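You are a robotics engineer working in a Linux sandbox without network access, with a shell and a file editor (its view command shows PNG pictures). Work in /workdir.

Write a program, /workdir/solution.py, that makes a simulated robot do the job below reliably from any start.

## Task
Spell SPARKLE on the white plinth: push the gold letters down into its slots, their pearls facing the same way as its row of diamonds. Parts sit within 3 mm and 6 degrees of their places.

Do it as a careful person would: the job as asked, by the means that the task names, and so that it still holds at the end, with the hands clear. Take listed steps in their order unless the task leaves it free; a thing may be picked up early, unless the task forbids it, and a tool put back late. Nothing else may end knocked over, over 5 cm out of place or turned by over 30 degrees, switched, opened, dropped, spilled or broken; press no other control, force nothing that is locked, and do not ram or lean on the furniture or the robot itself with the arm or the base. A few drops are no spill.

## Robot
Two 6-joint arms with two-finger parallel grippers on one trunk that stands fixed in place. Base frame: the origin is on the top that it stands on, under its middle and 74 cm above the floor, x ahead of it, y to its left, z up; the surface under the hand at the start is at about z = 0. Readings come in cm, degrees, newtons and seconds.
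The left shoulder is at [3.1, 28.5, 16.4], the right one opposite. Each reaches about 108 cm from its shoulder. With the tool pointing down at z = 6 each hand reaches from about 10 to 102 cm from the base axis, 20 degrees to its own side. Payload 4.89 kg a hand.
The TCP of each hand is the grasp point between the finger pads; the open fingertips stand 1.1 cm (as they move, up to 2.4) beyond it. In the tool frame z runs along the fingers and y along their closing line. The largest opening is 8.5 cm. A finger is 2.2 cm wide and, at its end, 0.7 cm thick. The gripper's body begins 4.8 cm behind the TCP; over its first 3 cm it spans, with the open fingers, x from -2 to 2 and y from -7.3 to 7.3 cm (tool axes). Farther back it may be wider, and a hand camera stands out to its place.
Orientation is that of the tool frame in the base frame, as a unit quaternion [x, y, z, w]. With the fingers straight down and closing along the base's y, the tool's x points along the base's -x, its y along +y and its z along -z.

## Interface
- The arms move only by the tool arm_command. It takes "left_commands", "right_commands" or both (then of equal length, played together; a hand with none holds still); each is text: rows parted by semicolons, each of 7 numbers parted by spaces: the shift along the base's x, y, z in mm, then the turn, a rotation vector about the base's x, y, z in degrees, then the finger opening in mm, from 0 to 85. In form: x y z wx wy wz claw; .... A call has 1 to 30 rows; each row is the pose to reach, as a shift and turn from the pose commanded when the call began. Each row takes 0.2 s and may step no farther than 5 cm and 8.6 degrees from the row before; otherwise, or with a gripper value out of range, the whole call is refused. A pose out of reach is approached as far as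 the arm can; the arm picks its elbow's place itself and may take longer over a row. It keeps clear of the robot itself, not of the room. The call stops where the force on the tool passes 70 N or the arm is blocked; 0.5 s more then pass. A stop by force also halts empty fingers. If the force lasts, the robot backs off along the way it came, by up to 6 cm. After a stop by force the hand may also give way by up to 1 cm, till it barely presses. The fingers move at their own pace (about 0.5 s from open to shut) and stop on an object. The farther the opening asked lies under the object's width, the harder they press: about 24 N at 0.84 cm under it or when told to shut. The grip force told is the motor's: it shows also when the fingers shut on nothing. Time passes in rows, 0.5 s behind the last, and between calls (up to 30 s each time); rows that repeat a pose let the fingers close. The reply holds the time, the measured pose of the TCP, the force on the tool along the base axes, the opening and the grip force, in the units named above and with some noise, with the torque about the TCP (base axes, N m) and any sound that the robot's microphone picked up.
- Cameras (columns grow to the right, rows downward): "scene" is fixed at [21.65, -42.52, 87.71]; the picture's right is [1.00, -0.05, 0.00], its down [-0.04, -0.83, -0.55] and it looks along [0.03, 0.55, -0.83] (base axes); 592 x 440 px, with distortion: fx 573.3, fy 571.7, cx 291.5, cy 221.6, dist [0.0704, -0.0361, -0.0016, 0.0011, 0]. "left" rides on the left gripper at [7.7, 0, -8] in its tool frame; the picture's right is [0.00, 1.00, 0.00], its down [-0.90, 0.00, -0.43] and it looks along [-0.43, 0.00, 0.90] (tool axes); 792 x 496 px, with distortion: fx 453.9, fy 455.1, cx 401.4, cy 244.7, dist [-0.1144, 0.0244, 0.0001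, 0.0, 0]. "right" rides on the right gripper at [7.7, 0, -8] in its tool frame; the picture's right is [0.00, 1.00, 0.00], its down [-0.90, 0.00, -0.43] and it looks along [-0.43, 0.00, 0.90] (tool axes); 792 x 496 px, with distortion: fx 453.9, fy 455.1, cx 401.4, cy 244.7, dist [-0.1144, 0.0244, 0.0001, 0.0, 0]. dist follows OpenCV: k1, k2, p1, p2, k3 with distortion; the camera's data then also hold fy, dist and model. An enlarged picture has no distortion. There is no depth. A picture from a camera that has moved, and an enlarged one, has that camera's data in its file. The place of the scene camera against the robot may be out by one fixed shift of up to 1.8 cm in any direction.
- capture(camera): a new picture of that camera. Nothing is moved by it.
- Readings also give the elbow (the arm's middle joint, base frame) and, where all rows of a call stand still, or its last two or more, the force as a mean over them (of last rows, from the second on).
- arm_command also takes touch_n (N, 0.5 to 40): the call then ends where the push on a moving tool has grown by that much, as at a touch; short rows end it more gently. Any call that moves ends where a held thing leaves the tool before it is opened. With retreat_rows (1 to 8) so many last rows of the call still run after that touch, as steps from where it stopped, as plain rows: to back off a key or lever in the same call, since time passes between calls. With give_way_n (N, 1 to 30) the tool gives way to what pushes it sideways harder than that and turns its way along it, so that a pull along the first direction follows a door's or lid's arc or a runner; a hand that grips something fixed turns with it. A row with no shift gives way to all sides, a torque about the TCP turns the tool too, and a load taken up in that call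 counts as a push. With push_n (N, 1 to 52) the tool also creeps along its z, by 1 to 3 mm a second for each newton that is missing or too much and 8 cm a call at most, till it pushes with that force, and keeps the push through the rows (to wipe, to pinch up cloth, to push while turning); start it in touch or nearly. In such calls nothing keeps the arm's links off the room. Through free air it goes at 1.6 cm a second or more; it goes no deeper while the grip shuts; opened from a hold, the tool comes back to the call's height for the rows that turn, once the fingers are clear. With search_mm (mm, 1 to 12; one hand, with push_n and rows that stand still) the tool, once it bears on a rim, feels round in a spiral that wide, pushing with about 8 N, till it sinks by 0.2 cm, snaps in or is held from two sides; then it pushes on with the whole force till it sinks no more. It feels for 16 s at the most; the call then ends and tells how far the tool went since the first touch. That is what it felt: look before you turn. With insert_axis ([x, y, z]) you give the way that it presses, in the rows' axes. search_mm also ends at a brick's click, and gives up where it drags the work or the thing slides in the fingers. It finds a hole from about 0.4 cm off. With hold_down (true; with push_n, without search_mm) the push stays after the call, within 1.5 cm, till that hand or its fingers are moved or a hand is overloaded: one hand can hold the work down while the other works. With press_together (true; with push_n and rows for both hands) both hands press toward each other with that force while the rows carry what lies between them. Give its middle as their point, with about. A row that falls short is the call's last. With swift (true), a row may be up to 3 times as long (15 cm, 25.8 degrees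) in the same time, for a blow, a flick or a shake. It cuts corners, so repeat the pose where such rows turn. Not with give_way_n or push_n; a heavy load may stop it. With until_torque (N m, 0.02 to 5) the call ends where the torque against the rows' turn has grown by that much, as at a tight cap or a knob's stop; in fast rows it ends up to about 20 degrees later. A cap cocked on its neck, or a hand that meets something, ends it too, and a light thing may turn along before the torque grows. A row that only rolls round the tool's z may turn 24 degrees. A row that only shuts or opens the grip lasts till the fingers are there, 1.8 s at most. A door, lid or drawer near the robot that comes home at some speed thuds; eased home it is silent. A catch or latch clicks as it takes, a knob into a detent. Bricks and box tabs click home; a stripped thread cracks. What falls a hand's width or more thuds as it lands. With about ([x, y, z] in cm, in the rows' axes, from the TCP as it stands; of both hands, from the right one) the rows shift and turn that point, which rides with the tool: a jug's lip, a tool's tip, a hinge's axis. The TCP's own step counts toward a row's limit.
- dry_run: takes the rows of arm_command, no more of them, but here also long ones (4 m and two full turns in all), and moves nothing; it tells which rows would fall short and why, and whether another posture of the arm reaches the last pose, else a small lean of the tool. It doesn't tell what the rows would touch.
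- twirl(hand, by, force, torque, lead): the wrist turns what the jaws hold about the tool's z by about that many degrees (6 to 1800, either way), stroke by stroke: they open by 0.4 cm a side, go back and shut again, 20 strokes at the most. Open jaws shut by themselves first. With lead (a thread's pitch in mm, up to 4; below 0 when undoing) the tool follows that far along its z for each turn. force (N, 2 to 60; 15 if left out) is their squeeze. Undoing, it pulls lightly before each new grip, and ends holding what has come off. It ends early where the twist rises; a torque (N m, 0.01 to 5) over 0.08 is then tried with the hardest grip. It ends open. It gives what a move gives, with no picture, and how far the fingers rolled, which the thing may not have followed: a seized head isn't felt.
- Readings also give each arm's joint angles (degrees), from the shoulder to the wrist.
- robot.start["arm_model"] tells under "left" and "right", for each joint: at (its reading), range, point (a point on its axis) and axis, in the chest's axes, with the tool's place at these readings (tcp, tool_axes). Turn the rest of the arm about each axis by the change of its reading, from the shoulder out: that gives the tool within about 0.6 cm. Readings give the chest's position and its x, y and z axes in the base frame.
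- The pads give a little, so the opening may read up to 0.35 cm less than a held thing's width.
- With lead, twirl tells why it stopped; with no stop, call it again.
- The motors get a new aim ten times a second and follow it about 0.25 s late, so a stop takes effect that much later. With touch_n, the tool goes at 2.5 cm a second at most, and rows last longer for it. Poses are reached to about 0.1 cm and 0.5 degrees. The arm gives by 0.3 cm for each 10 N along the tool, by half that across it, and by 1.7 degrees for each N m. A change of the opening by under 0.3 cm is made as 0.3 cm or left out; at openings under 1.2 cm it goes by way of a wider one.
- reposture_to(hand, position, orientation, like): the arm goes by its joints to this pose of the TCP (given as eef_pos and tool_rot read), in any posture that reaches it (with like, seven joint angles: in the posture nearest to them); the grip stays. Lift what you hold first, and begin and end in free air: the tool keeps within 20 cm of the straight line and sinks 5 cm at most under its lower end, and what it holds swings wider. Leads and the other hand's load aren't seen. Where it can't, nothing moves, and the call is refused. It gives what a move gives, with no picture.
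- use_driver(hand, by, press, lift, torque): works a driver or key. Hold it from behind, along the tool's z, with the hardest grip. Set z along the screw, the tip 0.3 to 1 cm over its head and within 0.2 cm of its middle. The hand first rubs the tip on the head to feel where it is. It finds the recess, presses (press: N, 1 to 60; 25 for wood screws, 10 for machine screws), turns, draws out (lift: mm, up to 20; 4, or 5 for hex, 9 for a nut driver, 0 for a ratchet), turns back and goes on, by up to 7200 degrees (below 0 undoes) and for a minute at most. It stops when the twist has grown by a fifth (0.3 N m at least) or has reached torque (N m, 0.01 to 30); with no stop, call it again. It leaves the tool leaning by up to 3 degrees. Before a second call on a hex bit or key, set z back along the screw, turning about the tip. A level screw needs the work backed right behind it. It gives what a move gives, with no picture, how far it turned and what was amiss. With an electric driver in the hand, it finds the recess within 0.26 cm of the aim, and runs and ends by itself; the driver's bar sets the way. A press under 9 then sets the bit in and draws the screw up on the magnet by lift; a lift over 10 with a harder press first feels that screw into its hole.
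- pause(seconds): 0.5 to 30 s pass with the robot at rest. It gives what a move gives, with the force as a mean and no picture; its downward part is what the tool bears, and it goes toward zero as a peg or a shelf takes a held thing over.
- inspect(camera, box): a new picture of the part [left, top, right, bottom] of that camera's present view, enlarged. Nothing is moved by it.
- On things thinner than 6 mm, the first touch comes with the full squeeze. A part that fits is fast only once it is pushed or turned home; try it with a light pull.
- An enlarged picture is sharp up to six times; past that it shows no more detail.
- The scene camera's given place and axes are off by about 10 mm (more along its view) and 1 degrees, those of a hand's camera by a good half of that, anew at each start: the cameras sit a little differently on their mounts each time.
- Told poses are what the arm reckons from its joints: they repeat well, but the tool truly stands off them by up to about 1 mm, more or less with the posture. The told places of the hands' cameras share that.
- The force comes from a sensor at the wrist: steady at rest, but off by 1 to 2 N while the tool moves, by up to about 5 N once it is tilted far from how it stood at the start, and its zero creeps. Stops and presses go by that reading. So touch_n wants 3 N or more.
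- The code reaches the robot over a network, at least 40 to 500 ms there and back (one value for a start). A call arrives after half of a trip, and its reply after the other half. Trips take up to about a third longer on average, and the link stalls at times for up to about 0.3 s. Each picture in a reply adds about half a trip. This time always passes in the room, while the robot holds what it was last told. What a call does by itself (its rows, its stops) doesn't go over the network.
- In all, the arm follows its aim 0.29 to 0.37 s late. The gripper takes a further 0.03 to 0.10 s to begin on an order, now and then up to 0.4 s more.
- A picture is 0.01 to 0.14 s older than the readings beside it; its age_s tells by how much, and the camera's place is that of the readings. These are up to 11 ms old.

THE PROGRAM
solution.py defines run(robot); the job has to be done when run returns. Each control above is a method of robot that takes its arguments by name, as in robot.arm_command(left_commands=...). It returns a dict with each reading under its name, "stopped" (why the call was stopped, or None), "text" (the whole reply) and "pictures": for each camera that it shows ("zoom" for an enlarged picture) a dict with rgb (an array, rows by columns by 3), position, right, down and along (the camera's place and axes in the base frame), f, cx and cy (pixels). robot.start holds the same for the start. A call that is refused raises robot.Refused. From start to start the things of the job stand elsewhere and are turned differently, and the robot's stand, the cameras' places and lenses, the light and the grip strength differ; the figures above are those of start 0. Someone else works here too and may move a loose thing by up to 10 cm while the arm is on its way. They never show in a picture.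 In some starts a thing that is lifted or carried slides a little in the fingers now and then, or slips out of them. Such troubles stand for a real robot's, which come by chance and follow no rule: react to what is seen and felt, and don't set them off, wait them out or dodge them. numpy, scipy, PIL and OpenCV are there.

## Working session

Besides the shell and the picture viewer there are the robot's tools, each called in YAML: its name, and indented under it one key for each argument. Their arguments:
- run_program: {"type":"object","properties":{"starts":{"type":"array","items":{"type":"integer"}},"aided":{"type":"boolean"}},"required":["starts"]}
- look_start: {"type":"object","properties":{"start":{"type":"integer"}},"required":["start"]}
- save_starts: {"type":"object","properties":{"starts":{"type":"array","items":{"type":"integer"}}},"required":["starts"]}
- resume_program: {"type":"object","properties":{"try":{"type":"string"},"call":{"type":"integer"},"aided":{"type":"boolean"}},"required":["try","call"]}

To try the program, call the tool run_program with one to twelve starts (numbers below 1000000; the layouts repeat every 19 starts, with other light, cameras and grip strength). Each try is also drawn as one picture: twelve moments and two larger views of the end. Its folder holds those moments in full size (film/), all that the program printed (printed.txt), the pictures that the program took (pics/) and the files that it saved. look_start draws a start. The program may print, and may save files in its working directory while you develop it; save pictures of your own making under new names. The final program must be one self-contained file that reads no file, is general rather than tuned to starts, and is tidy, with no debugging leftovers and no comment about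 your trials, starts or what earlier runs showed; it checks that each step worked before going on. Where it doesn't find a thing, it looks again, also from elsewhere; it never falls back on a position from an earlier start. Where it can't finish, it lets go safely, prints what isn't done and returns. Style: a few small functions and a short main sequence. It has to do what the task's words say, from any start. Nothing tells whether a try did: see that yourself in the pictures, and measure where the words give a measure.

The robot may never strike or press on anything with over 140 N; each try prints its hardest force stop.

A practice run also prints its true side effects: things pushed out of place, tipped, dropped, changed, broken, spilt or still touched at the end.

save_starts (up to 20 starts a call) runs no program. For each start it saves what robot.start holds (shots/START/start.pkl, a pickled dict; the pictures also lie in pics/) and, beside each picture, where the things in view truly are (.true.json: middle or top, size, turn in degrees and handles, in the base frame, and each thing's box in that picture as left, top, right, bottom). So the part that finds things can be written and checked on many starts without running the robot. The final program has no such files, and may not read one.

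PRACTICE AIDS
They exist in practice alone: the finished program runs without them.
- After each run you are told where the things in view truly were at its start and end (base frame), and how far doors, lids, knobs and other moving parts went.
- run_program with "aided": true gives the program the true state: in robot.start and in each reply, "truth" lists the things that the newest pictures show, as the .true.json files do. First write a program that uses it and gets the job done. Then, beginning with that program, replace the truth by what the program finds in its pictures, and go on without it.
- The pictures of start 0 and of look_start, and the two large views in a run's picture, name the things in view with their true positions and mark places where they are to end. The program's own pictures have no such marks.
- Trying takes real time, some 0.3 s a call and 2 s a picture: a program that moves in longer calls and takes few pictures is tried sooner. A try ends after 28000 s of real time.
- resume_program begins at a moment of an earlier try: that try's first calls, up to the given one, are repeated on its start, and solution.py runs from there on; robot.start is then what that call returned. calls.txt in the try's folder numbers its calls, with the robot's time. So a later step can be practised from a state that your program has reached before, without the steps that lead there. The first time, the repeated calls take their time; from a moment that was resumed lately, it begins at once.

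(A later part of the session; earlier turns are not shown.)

View /workdir/runs/029_start1003/film.png

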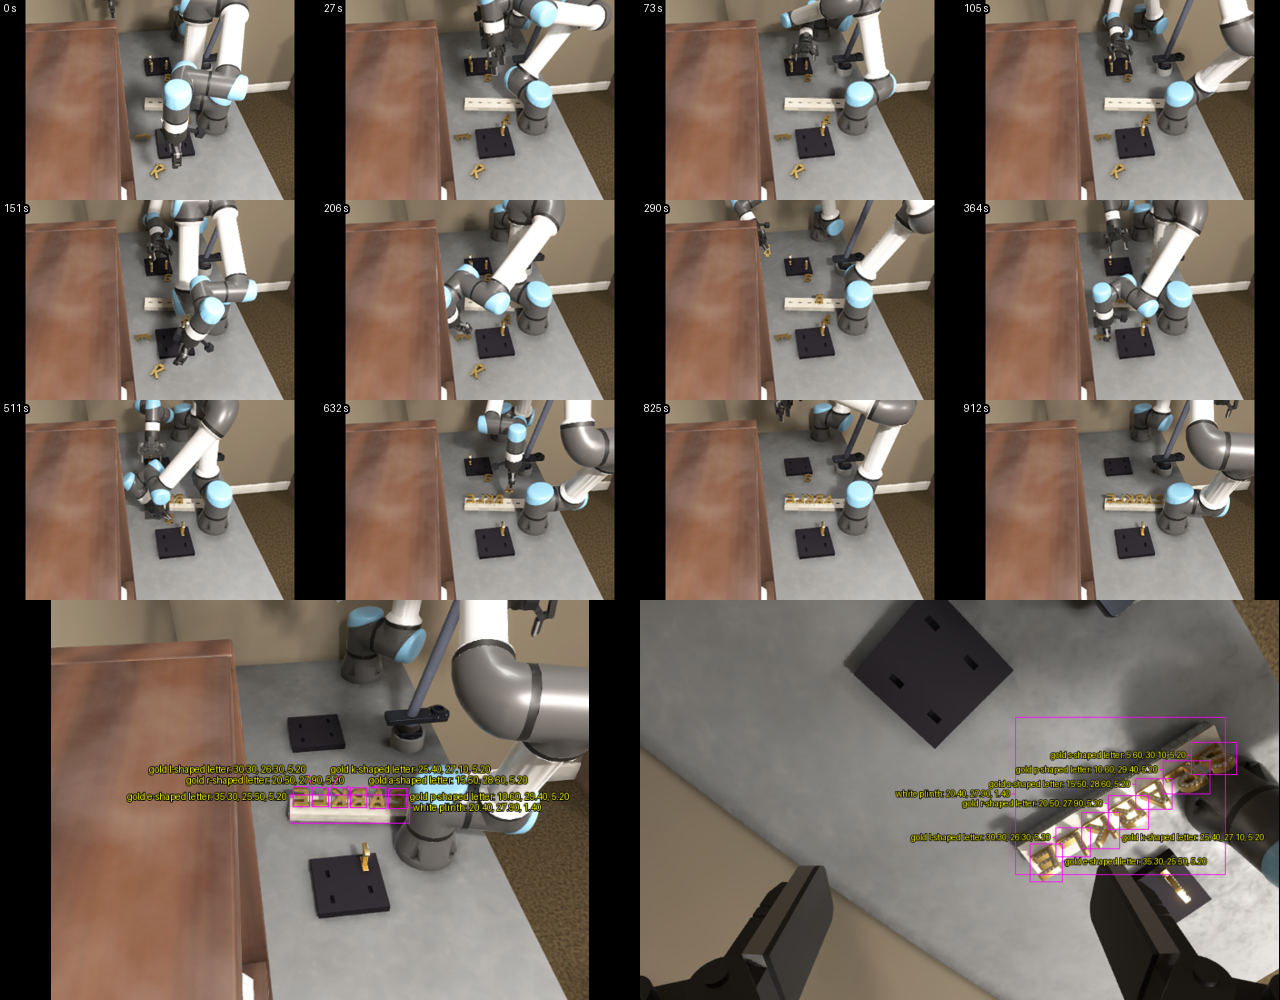

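run_program:
  starts: [1010,1011,1012,1013,1014,1015,1016,1017,1018]

```text
start 1010: the program ran to its end; ended at 779 s after 378 calls; force stops 0; side effects: none; picture: runs/030_start1010/film.png
truly, at the start (base frame, cm): white plinth middle [27.0, 11.7, 1.4], turned -140.0 degrees; gold s-shaped letter middle [44.0, -13.6, 0.7], turned 123.0 degrees; gold p-shaped letter middle [22.0, -4.5, 0.7], turned -153.0 degrees; gold a-shaped letter middle [35.9, 29.9, 0.7], turned 7.0 degrees; gold r-shaped letter middle [33.6, -30.1, 0.7], turned 22.0 degrees; gold k-shaped letter middle [32.7, 47.2, 4.4], turned -93.0 degrees; gold l-shaped letter middle [22.5, -14.7, 4.4], turned -90.0 degrees; gold e-shaped letter middle [32.4, 40.0, 4.4], turned -93.0 degrees
truly, at the end (base frame, cm): white plinth middle [27.0, 11.7, 1.4], turned -140.0 degrees; gold s-shaped letter middle [38.5, 21.3, 5.2], turned -140.0 degrees; gold p-shaped letter middle [34.6, 18.1, 5.2], turned -141.0 degrees; gold a-shaped letter middle [30.9, 14.9, 5.2], turned -140.0 degrees; gold r-shaped letter middle [27.0, 11.7, 5.2], turned -140.0 degrees; gold k-shaped letter middle [23.2, 8.5, 5.2], turned -140.0 degrees; gold l-shaped letter middle [19.4, 5.3, 5.2], turned -140.0 degrees; gold e-shaped letter middle [15.5, 2.1, 5.2], turned -140.0 degrees; letter stand middle [27.0, -17.5, 1.0], turned -90.0 degrees
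Setback: P slipped out of the right hand
Setback: P slipped out of the right hand
SPARKLE stands complete.

start 1011: the program ran to its end; ended at 694 s after 314 calls; force stops 0; side effects: none; picture: runs/030_start1011/film.png
truly, at the start (base frame, cm): white plinth middle [31.2, 17.5, 1.4], turned -158.0 degrees; gold s-shaped letter middle [38.6, 3.1, 2.0], turned -84.0 degrees; gold p-shaped letter middle [27.5, -16.9, 4.4], turned -90.0 degrees; gold a-shaped letter middle [27.3, 52.2, 4.4], turned -92.0 degrees; gold r-shaped letter middle [43.8, -14.7, 0.6], turned -101.0 degrees; gold k-shaped letter middle [36.3, 53.5, 4.4], turned -92.0 degrees; gold l-shaped letter middle [20.2, -15.3, 0.7], turned -151.0 degrees; gold e-shaped letter middle [39.9, 39.7, 2.1], turned -105.0 degrees; gold t-shaped letter middle [27.0, 45.0, 4.4], turned -92.0 degrees; letter stand middle [31.7, 49.2, 1.0], turned -92.0 degrees
truly, at the end (base frame, cm): white plinth middle [31.2, 17.5, 1.4], turned -158.0 degrees; gold s-shaped letter middle [45.2, 23.1, 5.2], turned -158.0 degrees; gold p-shaped letter middle [40.5, 21.2, 5.2], turned -158.0 degrees; gold a-shaped letter middle [35.9, 19.4, 5.2], turned -158.0 degrees; gold r-shaped letter middle [31.3, 17.5, 5.2], turned -158.0 degrees; gold k-shaped letter middle [26.6, 15.6, 5.2], turned -158.0 degrees; gold l-shaped letter middle [22.0, 13.8, 5.2], turned -158.0 degrees; gold e-shaped letter middle [17.3, 11.9, 5.2], turned -158.0 degrees
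SPARKLE stands complete.

start 1012: the program ran to its end; ended at 693 s after 307 calls; force stops 0; side effects: none; picture: runs/030_start1012/film.png
truly, at the start (base frame, cm): white plinth middle [23.1, 22.5, 1.4], turned -171.0 degrees; gold s-shaped letter middle [31.5, -10.3, 4.4], turned -90.0 degrees; gold p-shaped letter middle [22.5, -11.9, 4.4], turned -90.0 degrees; gold a-shaped letter middle [35.7, 61.1, 0.7], turned 62.0 degrees; gold r-shaped letter middle [18.2, 1.4, 3.6], turned 28.0 degrees; gold k-shaped letter middle [30.6, 67.7, 0.7], turned 163.0 degrees; gold l-shaped letter middle [40.1, -3.8, 0.7], turned 44.0 degrees; gold e-shaped letter middle [19.1, 66.2, 2.1], turned -90.0 degrees; gold t-shaped letter middle [22.5, 47.1, 4.4], turned -90.0 degrees; letter stand middle [27.0, 51.5, 1.0], turned -90.0 degrees; letter stand middle [27.0, -7.5, 1.0], turned -90.0 degrees
truly, at the end (base frame, cm): white plinth middle [23.1, 22.5, 1.4], turned -171.0 degrees; gold s-shaped letter middle [37.8, 24.9, 5.2], turned -170.0 degrees; gold p-shaped letter middle [32.9, 24.1, 5.2], turned -170.0 degrees; gold a-shaped letter middle [28.0, 23.3, 5.2], turned -170.0 degrees; gold r-shaped letter middle [23.1, 22.5, 5.2], turned -171.0 degrees; gold k-shaped letter middle [18.1, 21.7, 5.2], turned -171.0 degrees; gold l-shaped letter middle [13.2, 20.9, 5.2], turned -171.0 degrees; gold e-shaped letter middle [8.2, 20.1, 5.2], turned -170.0 degrees; gold t-shaped letter middle [22.5, 47.1, 4.4], turned -90.0 degrees; letter stand middle [27.0, 51.5, 1.0], turned -90.0 degrees
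SPARKLE stands complete.

start 1013: the program ran to its end; ended at 905 s after 366 calls; force stops 0; side effects: none; picture: runs/030_start1013/film.png
truly, at the start (base frame, cm): white plinth middle [34.4, 18.8, 1.4], turned 132.0 degrees; gold s-shaped letter middle [36.5, -15.3, 4.4], turned -90.0 degrees; gold p-shaped letter middle [18.3, -22.5, 0.6], turned 102.0 degrees; gold a-shaped letter middle [27.5, 49.3, 4.4], turned -90.0 degrees; gold r-shaped letter middle [39.0, -23.2, 1.7], turned -114.0 degrees; gold k-shaped letter middle [36.5, 50.9, 4.4], turned -90.0 degrees; gold l-shaped letter middle [27.5, -9.7, 4.4], turned -90.0 degrees; gold e-shaped letter middle [36.5, 43.7, 4.4], turned -90.0 degrees; letter stand middle [32.0, 46.5, 1.0], turned -90.0 degrees; gold t-shaped letter middle [27.5, 42.1, 4.4], turned -90.0 degrees
truly, at the end (base frame, cm): white plinth middle [34.4, 18.8, 1.4], turned 132.0 degrees; gold s-shaped letter middle [44.4, 7.6, 5.2], turned 131.0 degrees; gold p-shaped letter middle [41.1, 11.3, 5.2], turned 131.0 degrees; gold a-shaped letter middle [37.7, 15.0, 5.2], turned 131.0 degrees; gold r-shaped letter middle [34.4, 18.8, 5.2], turned 132.0 degrees; gold k-shaped letter middle [31.1, 22.5, 5.2], turned 131.0 degrees; gold l-shaped letter middle [27.8, 26.3, 5.2], turned 131.0 degrees; gold e-shaped letter middle [24.5, 30.0, 5.2], turned 132.0 degrees
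Setback: the right hand did not get a proper grip on P
Setback: R slipped out of the right hand
SPARKLE stands complete.

start 1014: the program ran to its end; ended at 700 s after 313 calls; force stops 0; side effects: none; picture: runs/030_start1014/film.png
truly, at the start (base frame, cm): white plinth middle [28.4, 18.0, 1.4], turned -110.0 degrees; gold s-shaped letter middle [36.5, -15.3, 4.4], turned -90.0 degrees; gold p-shaped letter middle [44.7, -10.8, 0.7], turned 70.0 degrees; gold a-shaped letter middle [19.7, 50.3, 0.7], turned -132.0 degrees; gold r-shaped letter middle [19.2, -13.6, 0.7], turned -86.0 degrees; gold k-shaped letter middle [48.3, 44.9, 0.6], turned -53.0 degrees; gold l-shaped letter middle [22.9, -5.8, 3.6], turned -103.0 degrees; gold e-shaped letter middle [36.5, 43.7, 4.4], turned -90.0 degrees; letter stand middle [32.0, -12.5, 1.0], turned -90.0 degrees
truly, at the end (base frame, cm): white plinth middle [28.4, 18.0, 1.4], turned -110.0 degrees; gold s-shaped letter middle [33.6, 32.1, 5.2], turned -110.0 degrees; gold p-shaped letter middle [31.9, 27.4, 5.2], turned -110.0 degrees; gold a-shaped letter middle [30.2, 22.7, 5.2], turned -110.0 degrees; gold r-shaped letter middle [28.4, 18.0, 5.2], turned -110.0 degrees; gold k-shaped letter middle [26.7, 13.4, 5.2], turned -111.0 degrees; gold l-shaped letter middle [24.9, 8.6, 5.2], turned -110.0 degrees; gold e-shaped letter middle [23.2, 3.9, 5.2], turned -110.0 degrees
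SPARKLE stands complete.

start 1015: the program ran to its end; ended at 784 s after 308 calls; force stops 0; side effects: none; picture: runs/030_start1015/film.png
truly, at the start (base frame, cm): white plinth middle [24.9, 15.2, 1.4], turned -137.0 degrees; gold s-shaped letter middle [43.1, -31.5, 0.7], turned 2.0 degrees; gold p-shaped letter middle [29.3, -3.3, 0.6], turned 2.0 degrees; gold a-shaped letter middle [27.3, 43.7, 4.4], turned -83.0 degrees; gold r-shaped letter middle [37.0, -3.6, 0.6], turned -42.0 degrees; gold k-shaped letter middle [31.6, 54.1, 0.6], turned 16.0 degrees; gold l-shaped letter middle [27.5, -14.7, 4.4], turned -90.0 degrees; gold e-shaped letter middle [37.0, 39.3, 4.4], turned -83.0 degrees; letter stand middle [32.0, -17.5, 1.0], turned -90.0 degrees
truly, at the end (base frame, cm): white plinth middle [24.9, 15.2, 1.4], turned -137.0 degrees; gold s-shaped letter middle [35.9, 25.4, 5.2], turned -137.0 degrees; gold p-shaped letter middle [32.2, 22.0, 5.2], turned -137.0 degrees; gold a-shaped letter middle [28.5, 18.6, 5.2], turned -137.0 degrees; gold r-shaped letter middle [24.9, 15.2, 5.2], turned -137.0 degrees; gold k-shaped letter middle [21.2, 11.8, 5.2], turned -137.0 degrees; gold l-shaped letter middle [17.5, 8.4, 5.2], turned -137.0 degrees; gold e-shaped letter middle [13.9, 5.0, 5.2], turned -137.0 degrees
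SPARKLE stands complete.

start 1016: the program ran to its end; ended at 624 s after 299 calls; force stops 0; side effects: none; picture: runs/030_start1016/film.png
truly, at the start (base frame, cm): white plinth middle [29.6, 24.0, 1.4], turned -33.0 degrees; gold s-shaped letter middle [46.2, -8.6, 0.7], turned 83.0 degrees; gold p-shaped letter middle [28.7, -22.0, 0.7], turned 4.0 degrees; gold a-shaped letter middle [27.4, 54.2, 4.4], turned -92.0 degrees; gold r-shaped letter middle [20.2, -4.4, 0.7], turned -93.0 degrees; gold k-shaped letter middle [33.7, 60.9, 2.1], turned 172.0 degrees; gold l-shaped letter middle [27.5, -4.7, 4.4], turned -90.0 degrees; gold e-shaped letter middle [36.2, 48.3, 4.4], turned -92.0 degrees; letter stand middle [32.0, -7.5, 1.0], turned -90.0 degrees; gold t-shaped letter middle [27.2, 47.0, 4.4], turned -92.0 degrees; letter stand middle [31.8, 51.3, 1.0], turned -92.0 degrees
truly, at the end (base frame, cm): white plinth middle [29.6, 24.0, 1.4], turned -33.0 degrees; gold s-shaped letter middle [17.0, 32.2, 5.2], turned -34.0 degrees; gold p-shaped letter middle [21.2, 29.5, 5.2], turned -33.0 degrees; gold a-shaped letter middle [25.4, 26.8, 5.2], turned -34.0 degrees; gold r-shaped letter middle [29.6, 24.0, 5.2], turned -34.0 degrees; gold k-shaped letter middle [33.8, 21.2, 5.2], turned -33.0 degrees; gold l-shaped letter middle [38.0, 18.5, 5.2], turned -33.0 degrees; gold e-shaped letter middle [42.2, 15.7, 5.2], turned -33.0 degrees
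SPARKLE stands complete.

start 1017: the program ran to its end; ended at 686 s after 309 calls; force stops 0; side effects: none; picture: runs/030_start1017/film.png
truly, at the start (base frame, cm): white plinth middle [26.9, 16.9, 1.4], turned 78.0 degrees; gold s-shaped letter middle [35.4, -25.4, 0.7], turned -42.0 degrees; gold p-shaped letter middle [43.7, -17.9, 2.1], turned -173.0 degrees; gold a-shaped letter middle [35.2, 55.4, 3.6], turned 8.0 degrees; gold r-shaped letter middle [46.8, -12.6, 0.7], turned 92.0 degrees; gold k-shaped letter middle [39.2, 33.5, 0.6], turned 174.0 degrees; gold l-shaped letter middle [26.7, -9.6, 4.4], turned -90.0 degrees; gold e-shaped letter middle [46.5, 42.7, 0.7], turned 66.0 degrees; gold t-shaped letter middle [27.5, 42.1, 4.4], turned -90.0 degrees; letter stand middle [32.0, 46.5, 1.0], turned -90.0 degrees
truly, at the end (base frame, cm): white plinth middle [26.9, 16.9, 1.4], turned 78.0 degrees; gold s-shaped letter middle [23.9, 2.2, 5.2], turned 78.0 degrees; gold p-shaped letter middle [24.8, 7.1, 5.2], turned 78.0 degrees; gold a-shaped letter middle [25.9, 12.0, 5.2], turned 78.0 degrees; gold r-shaped letter middle [26.9, 16.9, 5.2], turned 78.0 degrees; gold k-shaped letter middle [27.9, 21.8, 5.2], turned 78.0 degrees; gold l-shaped letter middle [28.9, 26.7, 5.2], turned 78.0 degrees; gold e-shaped letter middle [29.9, 31.6, 5.2], turned 79.0 degrees
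SPARKLE stands complete.

start 1018: the program ran to its end; ended at 753 s after 316 calls; force stops 0; side effects: none; picture: runs/030_start1018/film.png
truly, at the start (base frame, cm): white plinth middle [25.5, 22.8, 1.4], turned 40.0 degrees; gold s-shaped letter middle [36.5, -10.3, 4.4], turned -90.0 degrees; gold p-shaped letter middle [27.5, -11.9, 4.4], turned -90.0 degrees; gold a-shaped letter middle [17.4, 50.5, 0.6], turned 134.0 degrees; gold r-shaped letter middle [47.6, -4.8, 0.7], turned 104.0 degrees; gold k-shaped letter middle [36.5, 55.9, 4.4], turned -90.0 degrees; gold l-shaped letter middle [44.7, -16.0, 0.7], turned 53.0 degrees; gold e-shaped letter middle [49.5, 59.3, 0.6], turned -50.0 degrees; letter stand middle [32.0, -7.5, 1.0], turned -90.0 degrees; letter stand middle [32.0, 51.5, 1.0], turned -90.0 degrees; gold t-shaped letter middle [27.5, 47.1, 4.4], turned -90.0 degrees
truly, at the end (base frame, cm): white plinth middle [25.5, 22.8, 1.4], turned 40.0 degrees; gold s-shaped letter middle [13.9, 13.2, 5.2], turned 39.0 degrees; gold p-shaped letter middle [17.7, 16.4, 5.2], turned 40.0 degrees; gold a-shaped letter middle [21.6, 19.6, 5.2], turned 40.0 degrees; gold r-shaped letter middle [25.5, 22.8, 5.2], turned 40.0 degrees; gold k-shaped letter middle [29.3, 25.9, 5.2], turned 40.0 degrees; gold l-shaped letter middle [33.1, 29.1, 5.2], turned 39.0 degrees; gold e-shaped letter middle [37.0, 32.4, 5.2], turned 40.0 degrees
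SPARKLE stands complete.
```

View /workdir/runs/030_start1016/film.png

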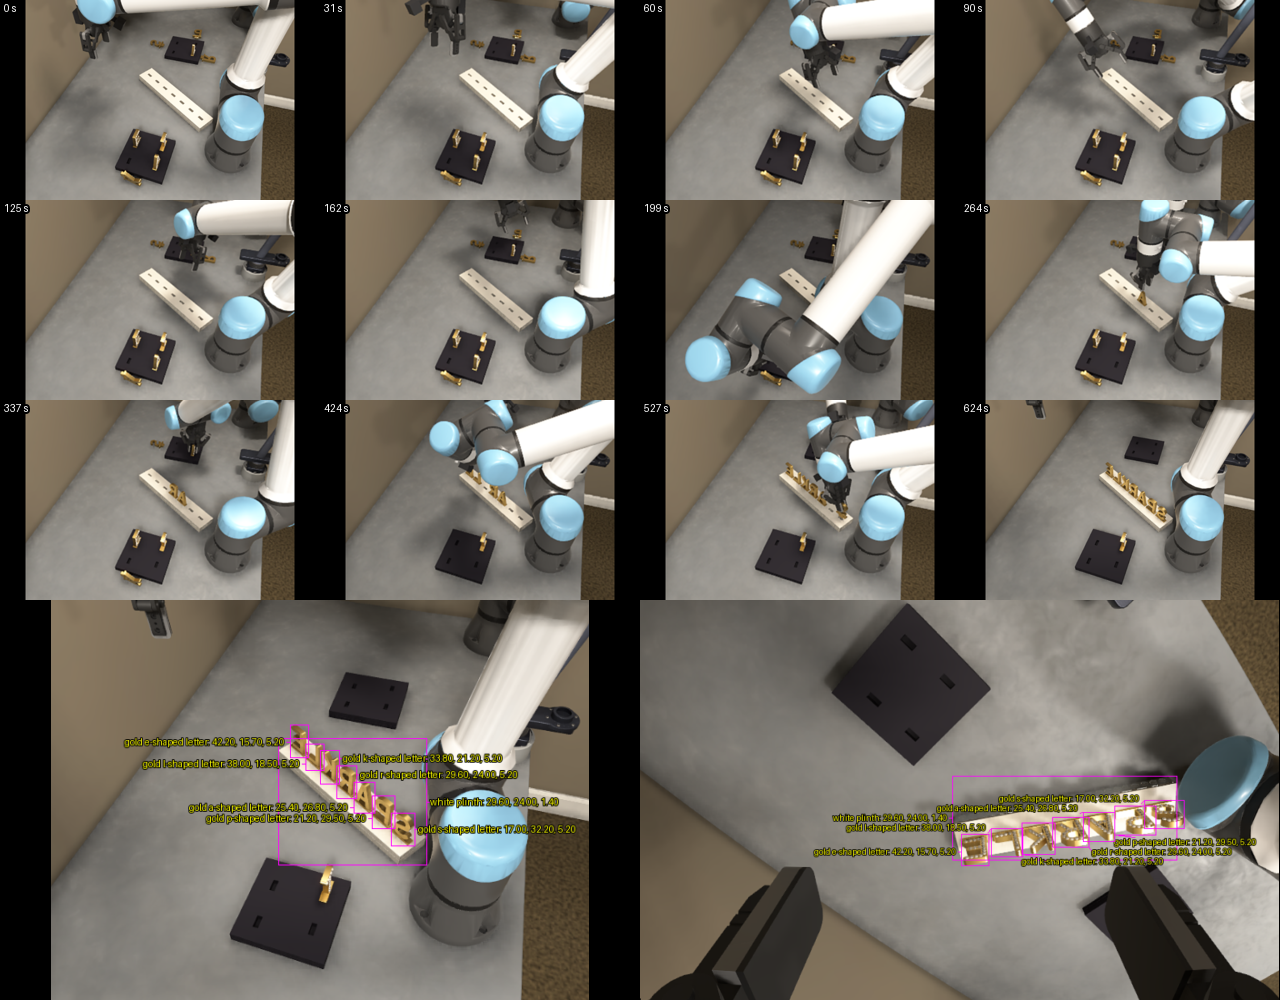

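```bash
cd /workdir && for d in runs/029_start* runs/030_start*; do cmp -s $d/solution.py solution.py || echo "DIFFERENT $d"; echo "== $d"; cat $d/printed.txt; done; ls runs/030_start1016/pics | tail -8; ls runs/030_start1016/film; grep -nE "open\(|imread|imwrite|pickle|truth|np\.load|np\.save" solution.py
```

```text
== runs/029_start1000
Setback: the left arm has no free way
Setback: R slipped out of the right hand
Setback: K slipped out of the left hand
SPARKLE stands complete.
== runs/029_start1001
SPARKLE stands complete.
== runs/029_start1002
Setback: no letter lay within the fingers' reach
SPARKLE stands complete.
== runs/029_start1003
Setback: E slipped out of the left hand
Setback: no letter lay within the fingers' reach
Setback: S has turned in the right hand
Setback: S has shifted in the right hand
SPARKLE stands complete.
== runs/029_start1004
SPARKLE stands complete.
== runs/029_start1005
SPARKLE stands complete.
== runs/029_start1006
Setback: the right hand did not get a proper grip on L
SPARKLE stands complete.
== runs/029_start1007
Setback: E slipped out of the left hand
SPARKLE stands complete.
== runs/029_start1008
SPARKLE stands complete.
== runs/029_start1009
SPARKLE stands complete.
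== runs/030_start1010
Setback: P slipped out of the right hand
Setback: P slipped out of the right hand
SPARKLE stands complete.
== runs/030_start1011
SPARKLE stands complete.
== runs/030_start1012
SPARKLE stands complete.
== runs/030_start1013
Setback: the right hand did not get a proper grip on P
Setback: R slipped out of the right hand
SPARKLE stands complete.
== runs/030_start1014
SPARKLE stands complete.
== runs/030_start1015
SPARKLE stands complete.
== runs/030_start1016
SPARKLE stands complete.
== runs/030_start1017
SPARKLE stands complete.
== runs/030_start1018
SPARKLE stands complete.
330_right.json
330_right.png
331_left.json
331_left.png
335_right.json
335_right.png
338_left.json
338_left.png
00_0s.png
01_31s.png
02_60s.png
03_90s.png
04_125s.png
05_162s.png
06_199s.png
07_264s.png
08_337s.png
09_424s.png
10_527s.png
11_624s.png
```

```bash
cd /workdir && python3 - <<'E'
import glob, os
from PIL import Image, ImageDraw
tiles=[]
for s in (1010,1013,1014,1016,1017,1018):
    p=sorted(glob.glob(f'runs/030_start{s}/pics/*.png'), key=lambda n:int(os.path.basename(n).split('_')[0]))[-1]
    im=Image.open(p).convert('RGB'); ImageDraw.Draw(im).text((5,5),f'{s} {os.path.basename(p)}',fill=(255,0,0)); tiles.append(im)
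W,H=792,496
o=Image.new('RGB',(2*W,3*H))
for i,t in enumerate(tiles): o.paste(t.resize((W,H)),((i%2)*W,(i//2)*H))
o.save('/tmp/last_views.png')
E
```

```text
(no output)
```

View /tmp/last_views.png

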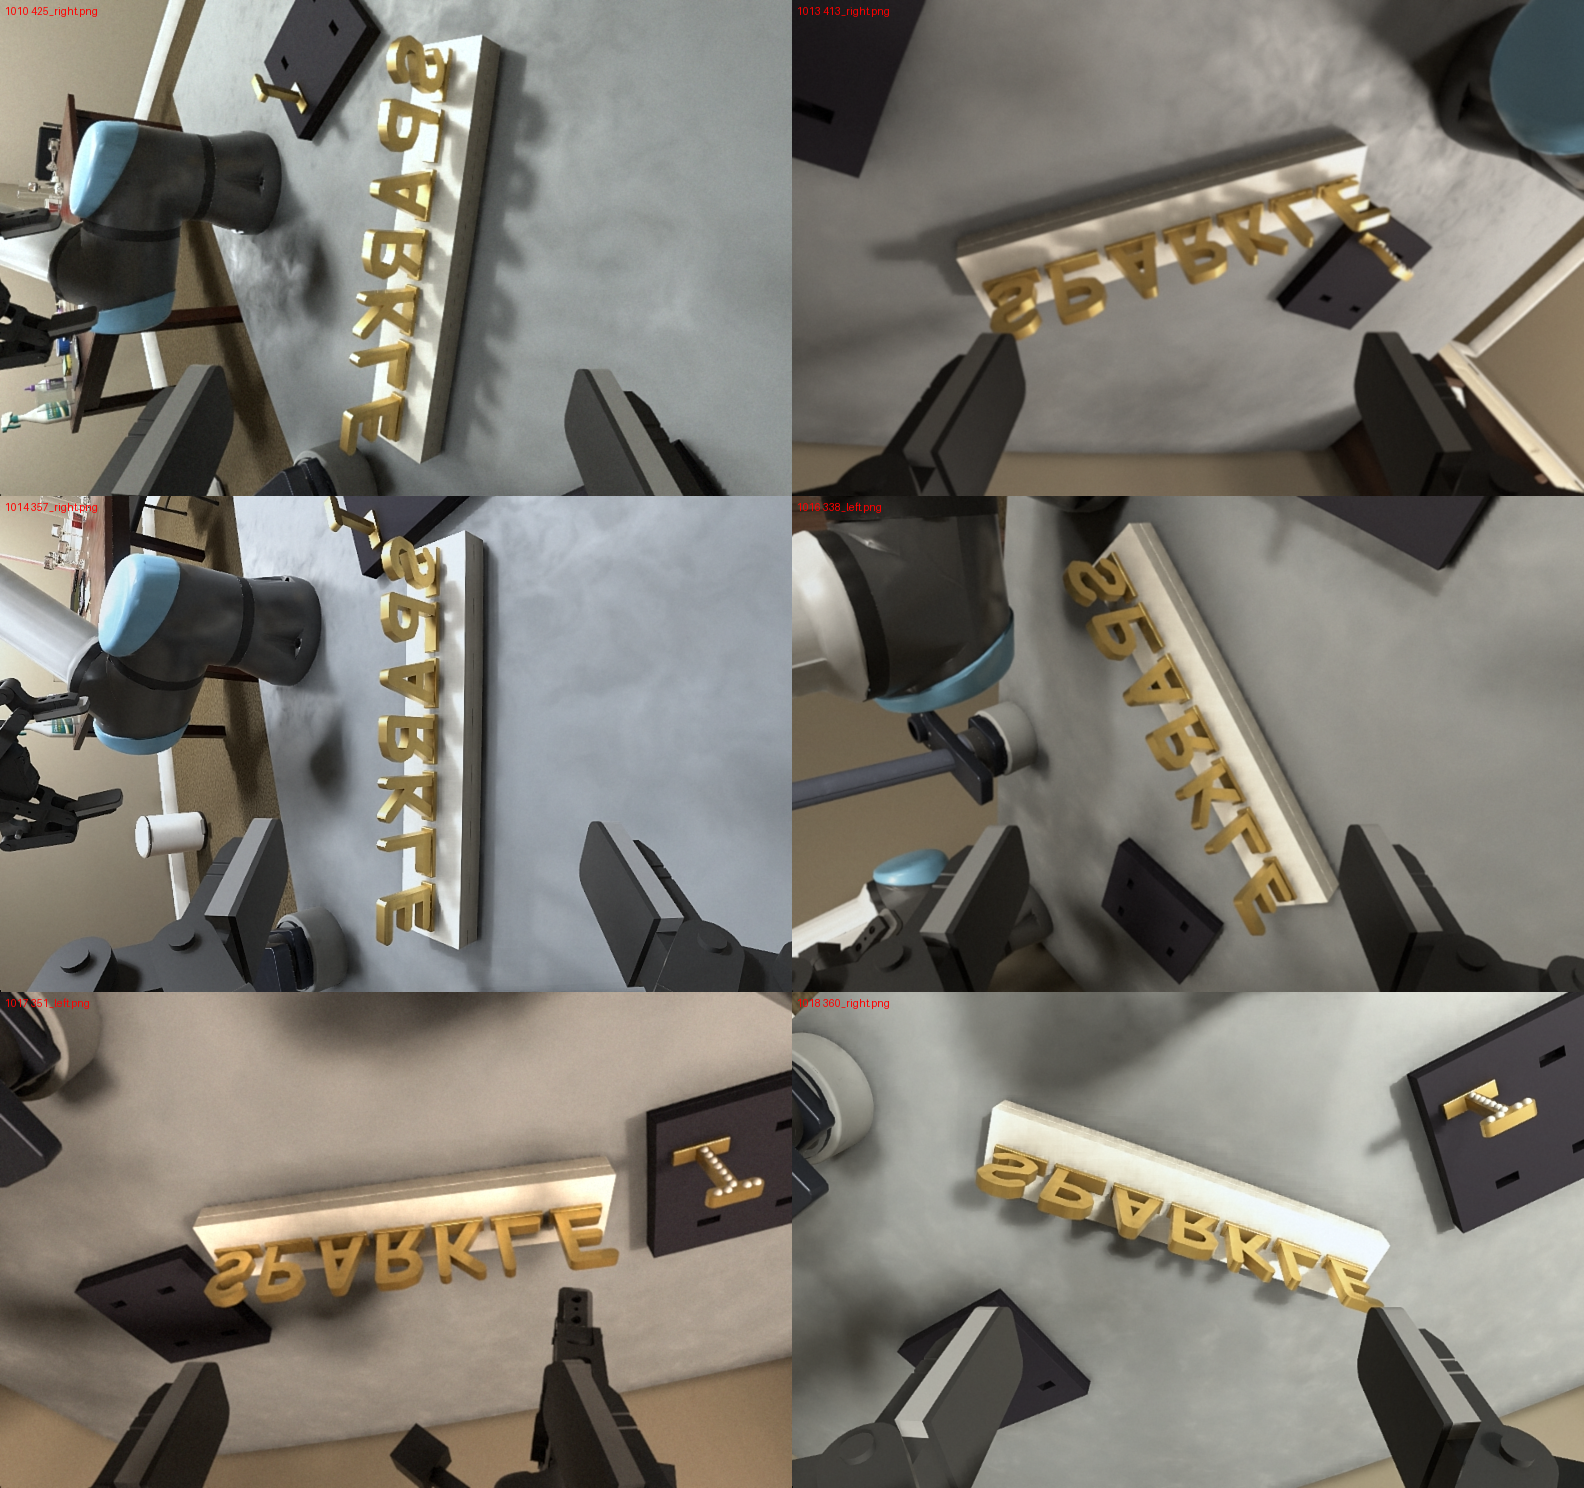

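```bash
cd /workdir && python3 - <<'E'
import glob, os
from PIL import Image, ImageDraw
tiles=[]
for s in (1010,1013,1014,1016,1017,1018):
    p=sorted(glob.glob(f'runs/030_start{s}/pics/*.png'), key=lambda n:int(os.path.basename(n).split('_')[0]))[-2]
    im=Image.open(p).convert('RGB'); ImageDraw.Draw(im).text((5,5),f'{s} {os.path.basename(p)}',fill=(255,0,0)); tiles.append(im)
W,H=792,496
o=Image.new('RGB',(2*W,3*H))
for i,t in enumerate(tiles): o.paste(t.resize((W,H)),((i%2)*W,(i//2)*H))
o.save('/tmp/front_views.png')
E
```

```text
(no output)
```

View /tmp/front_views.png

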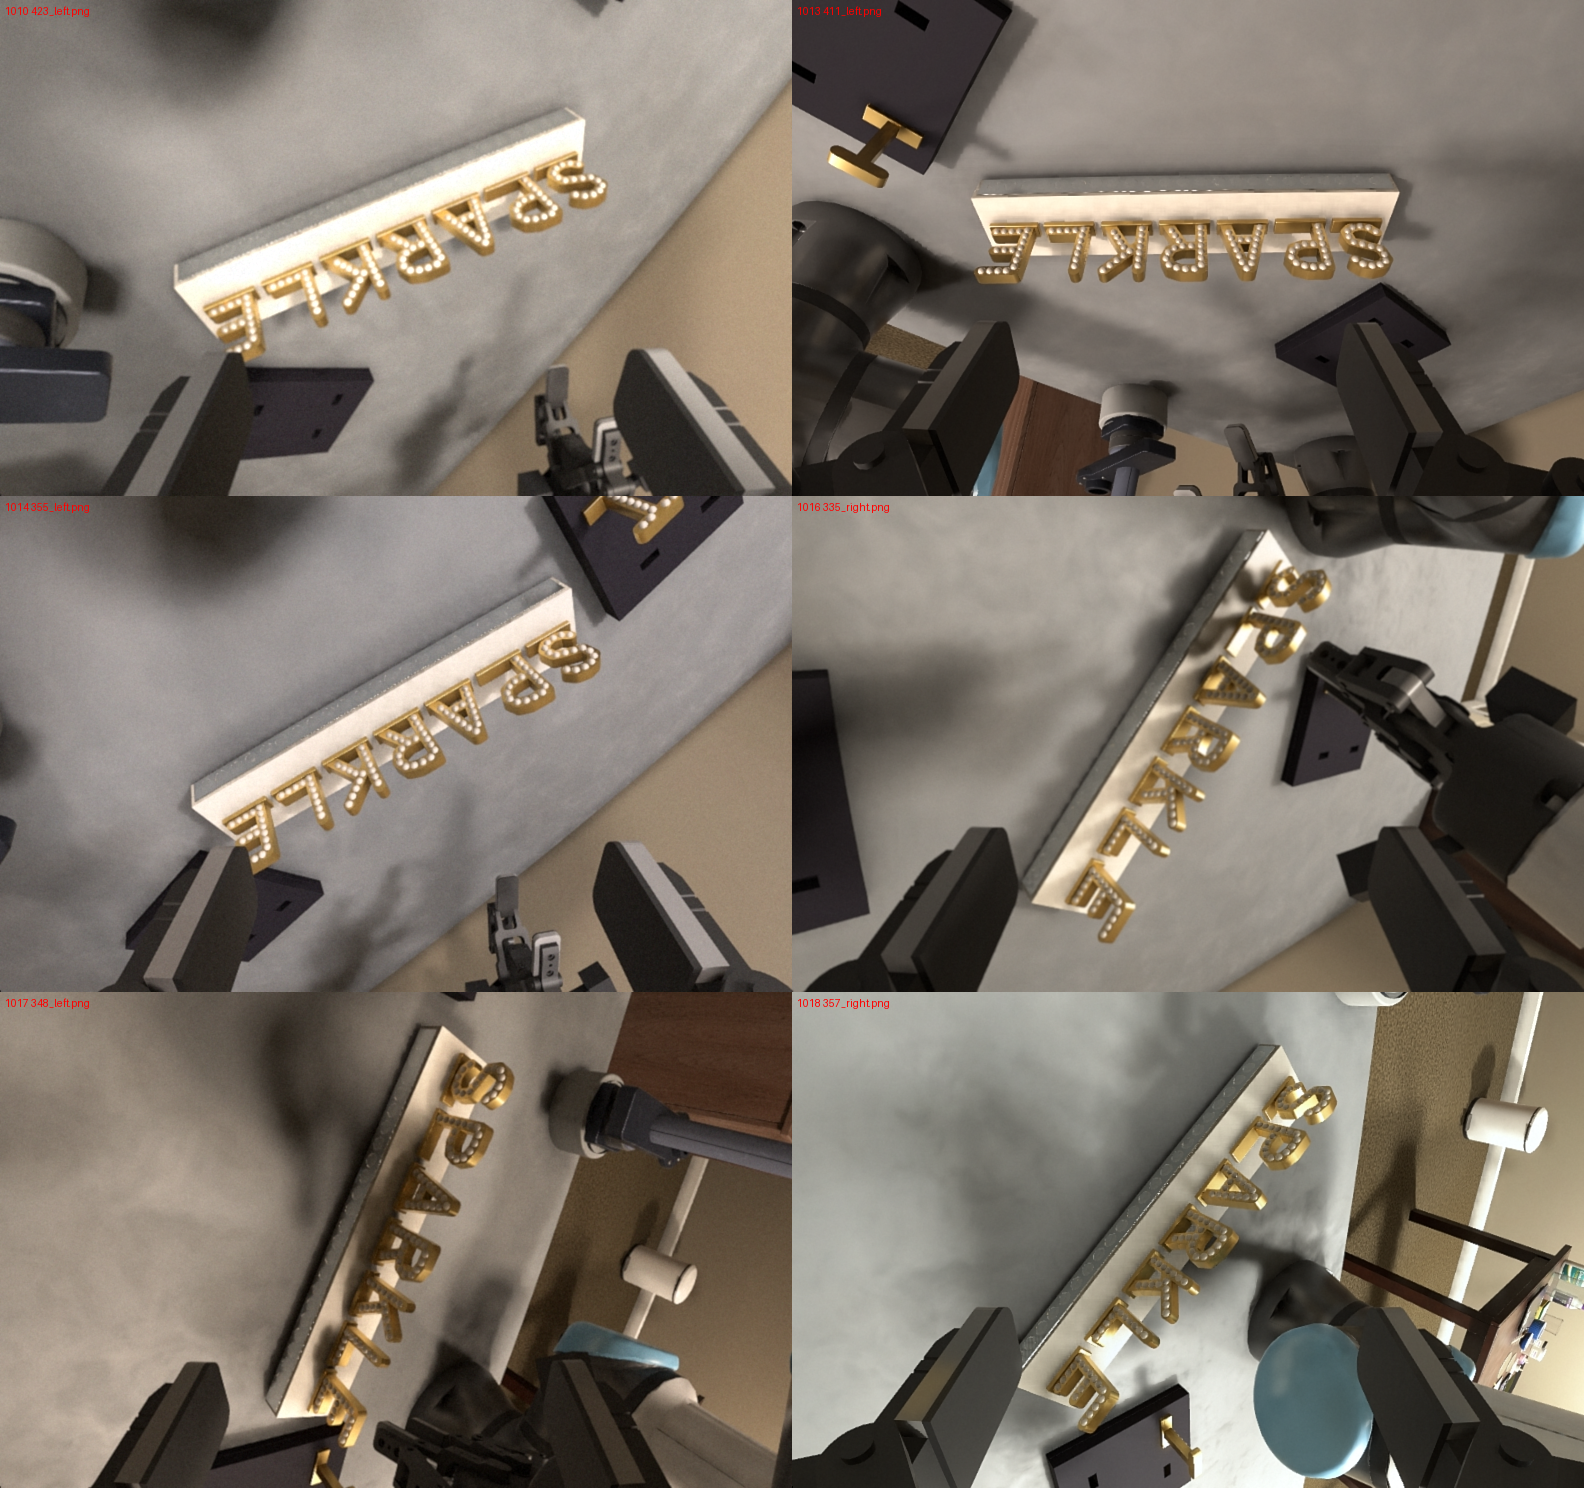

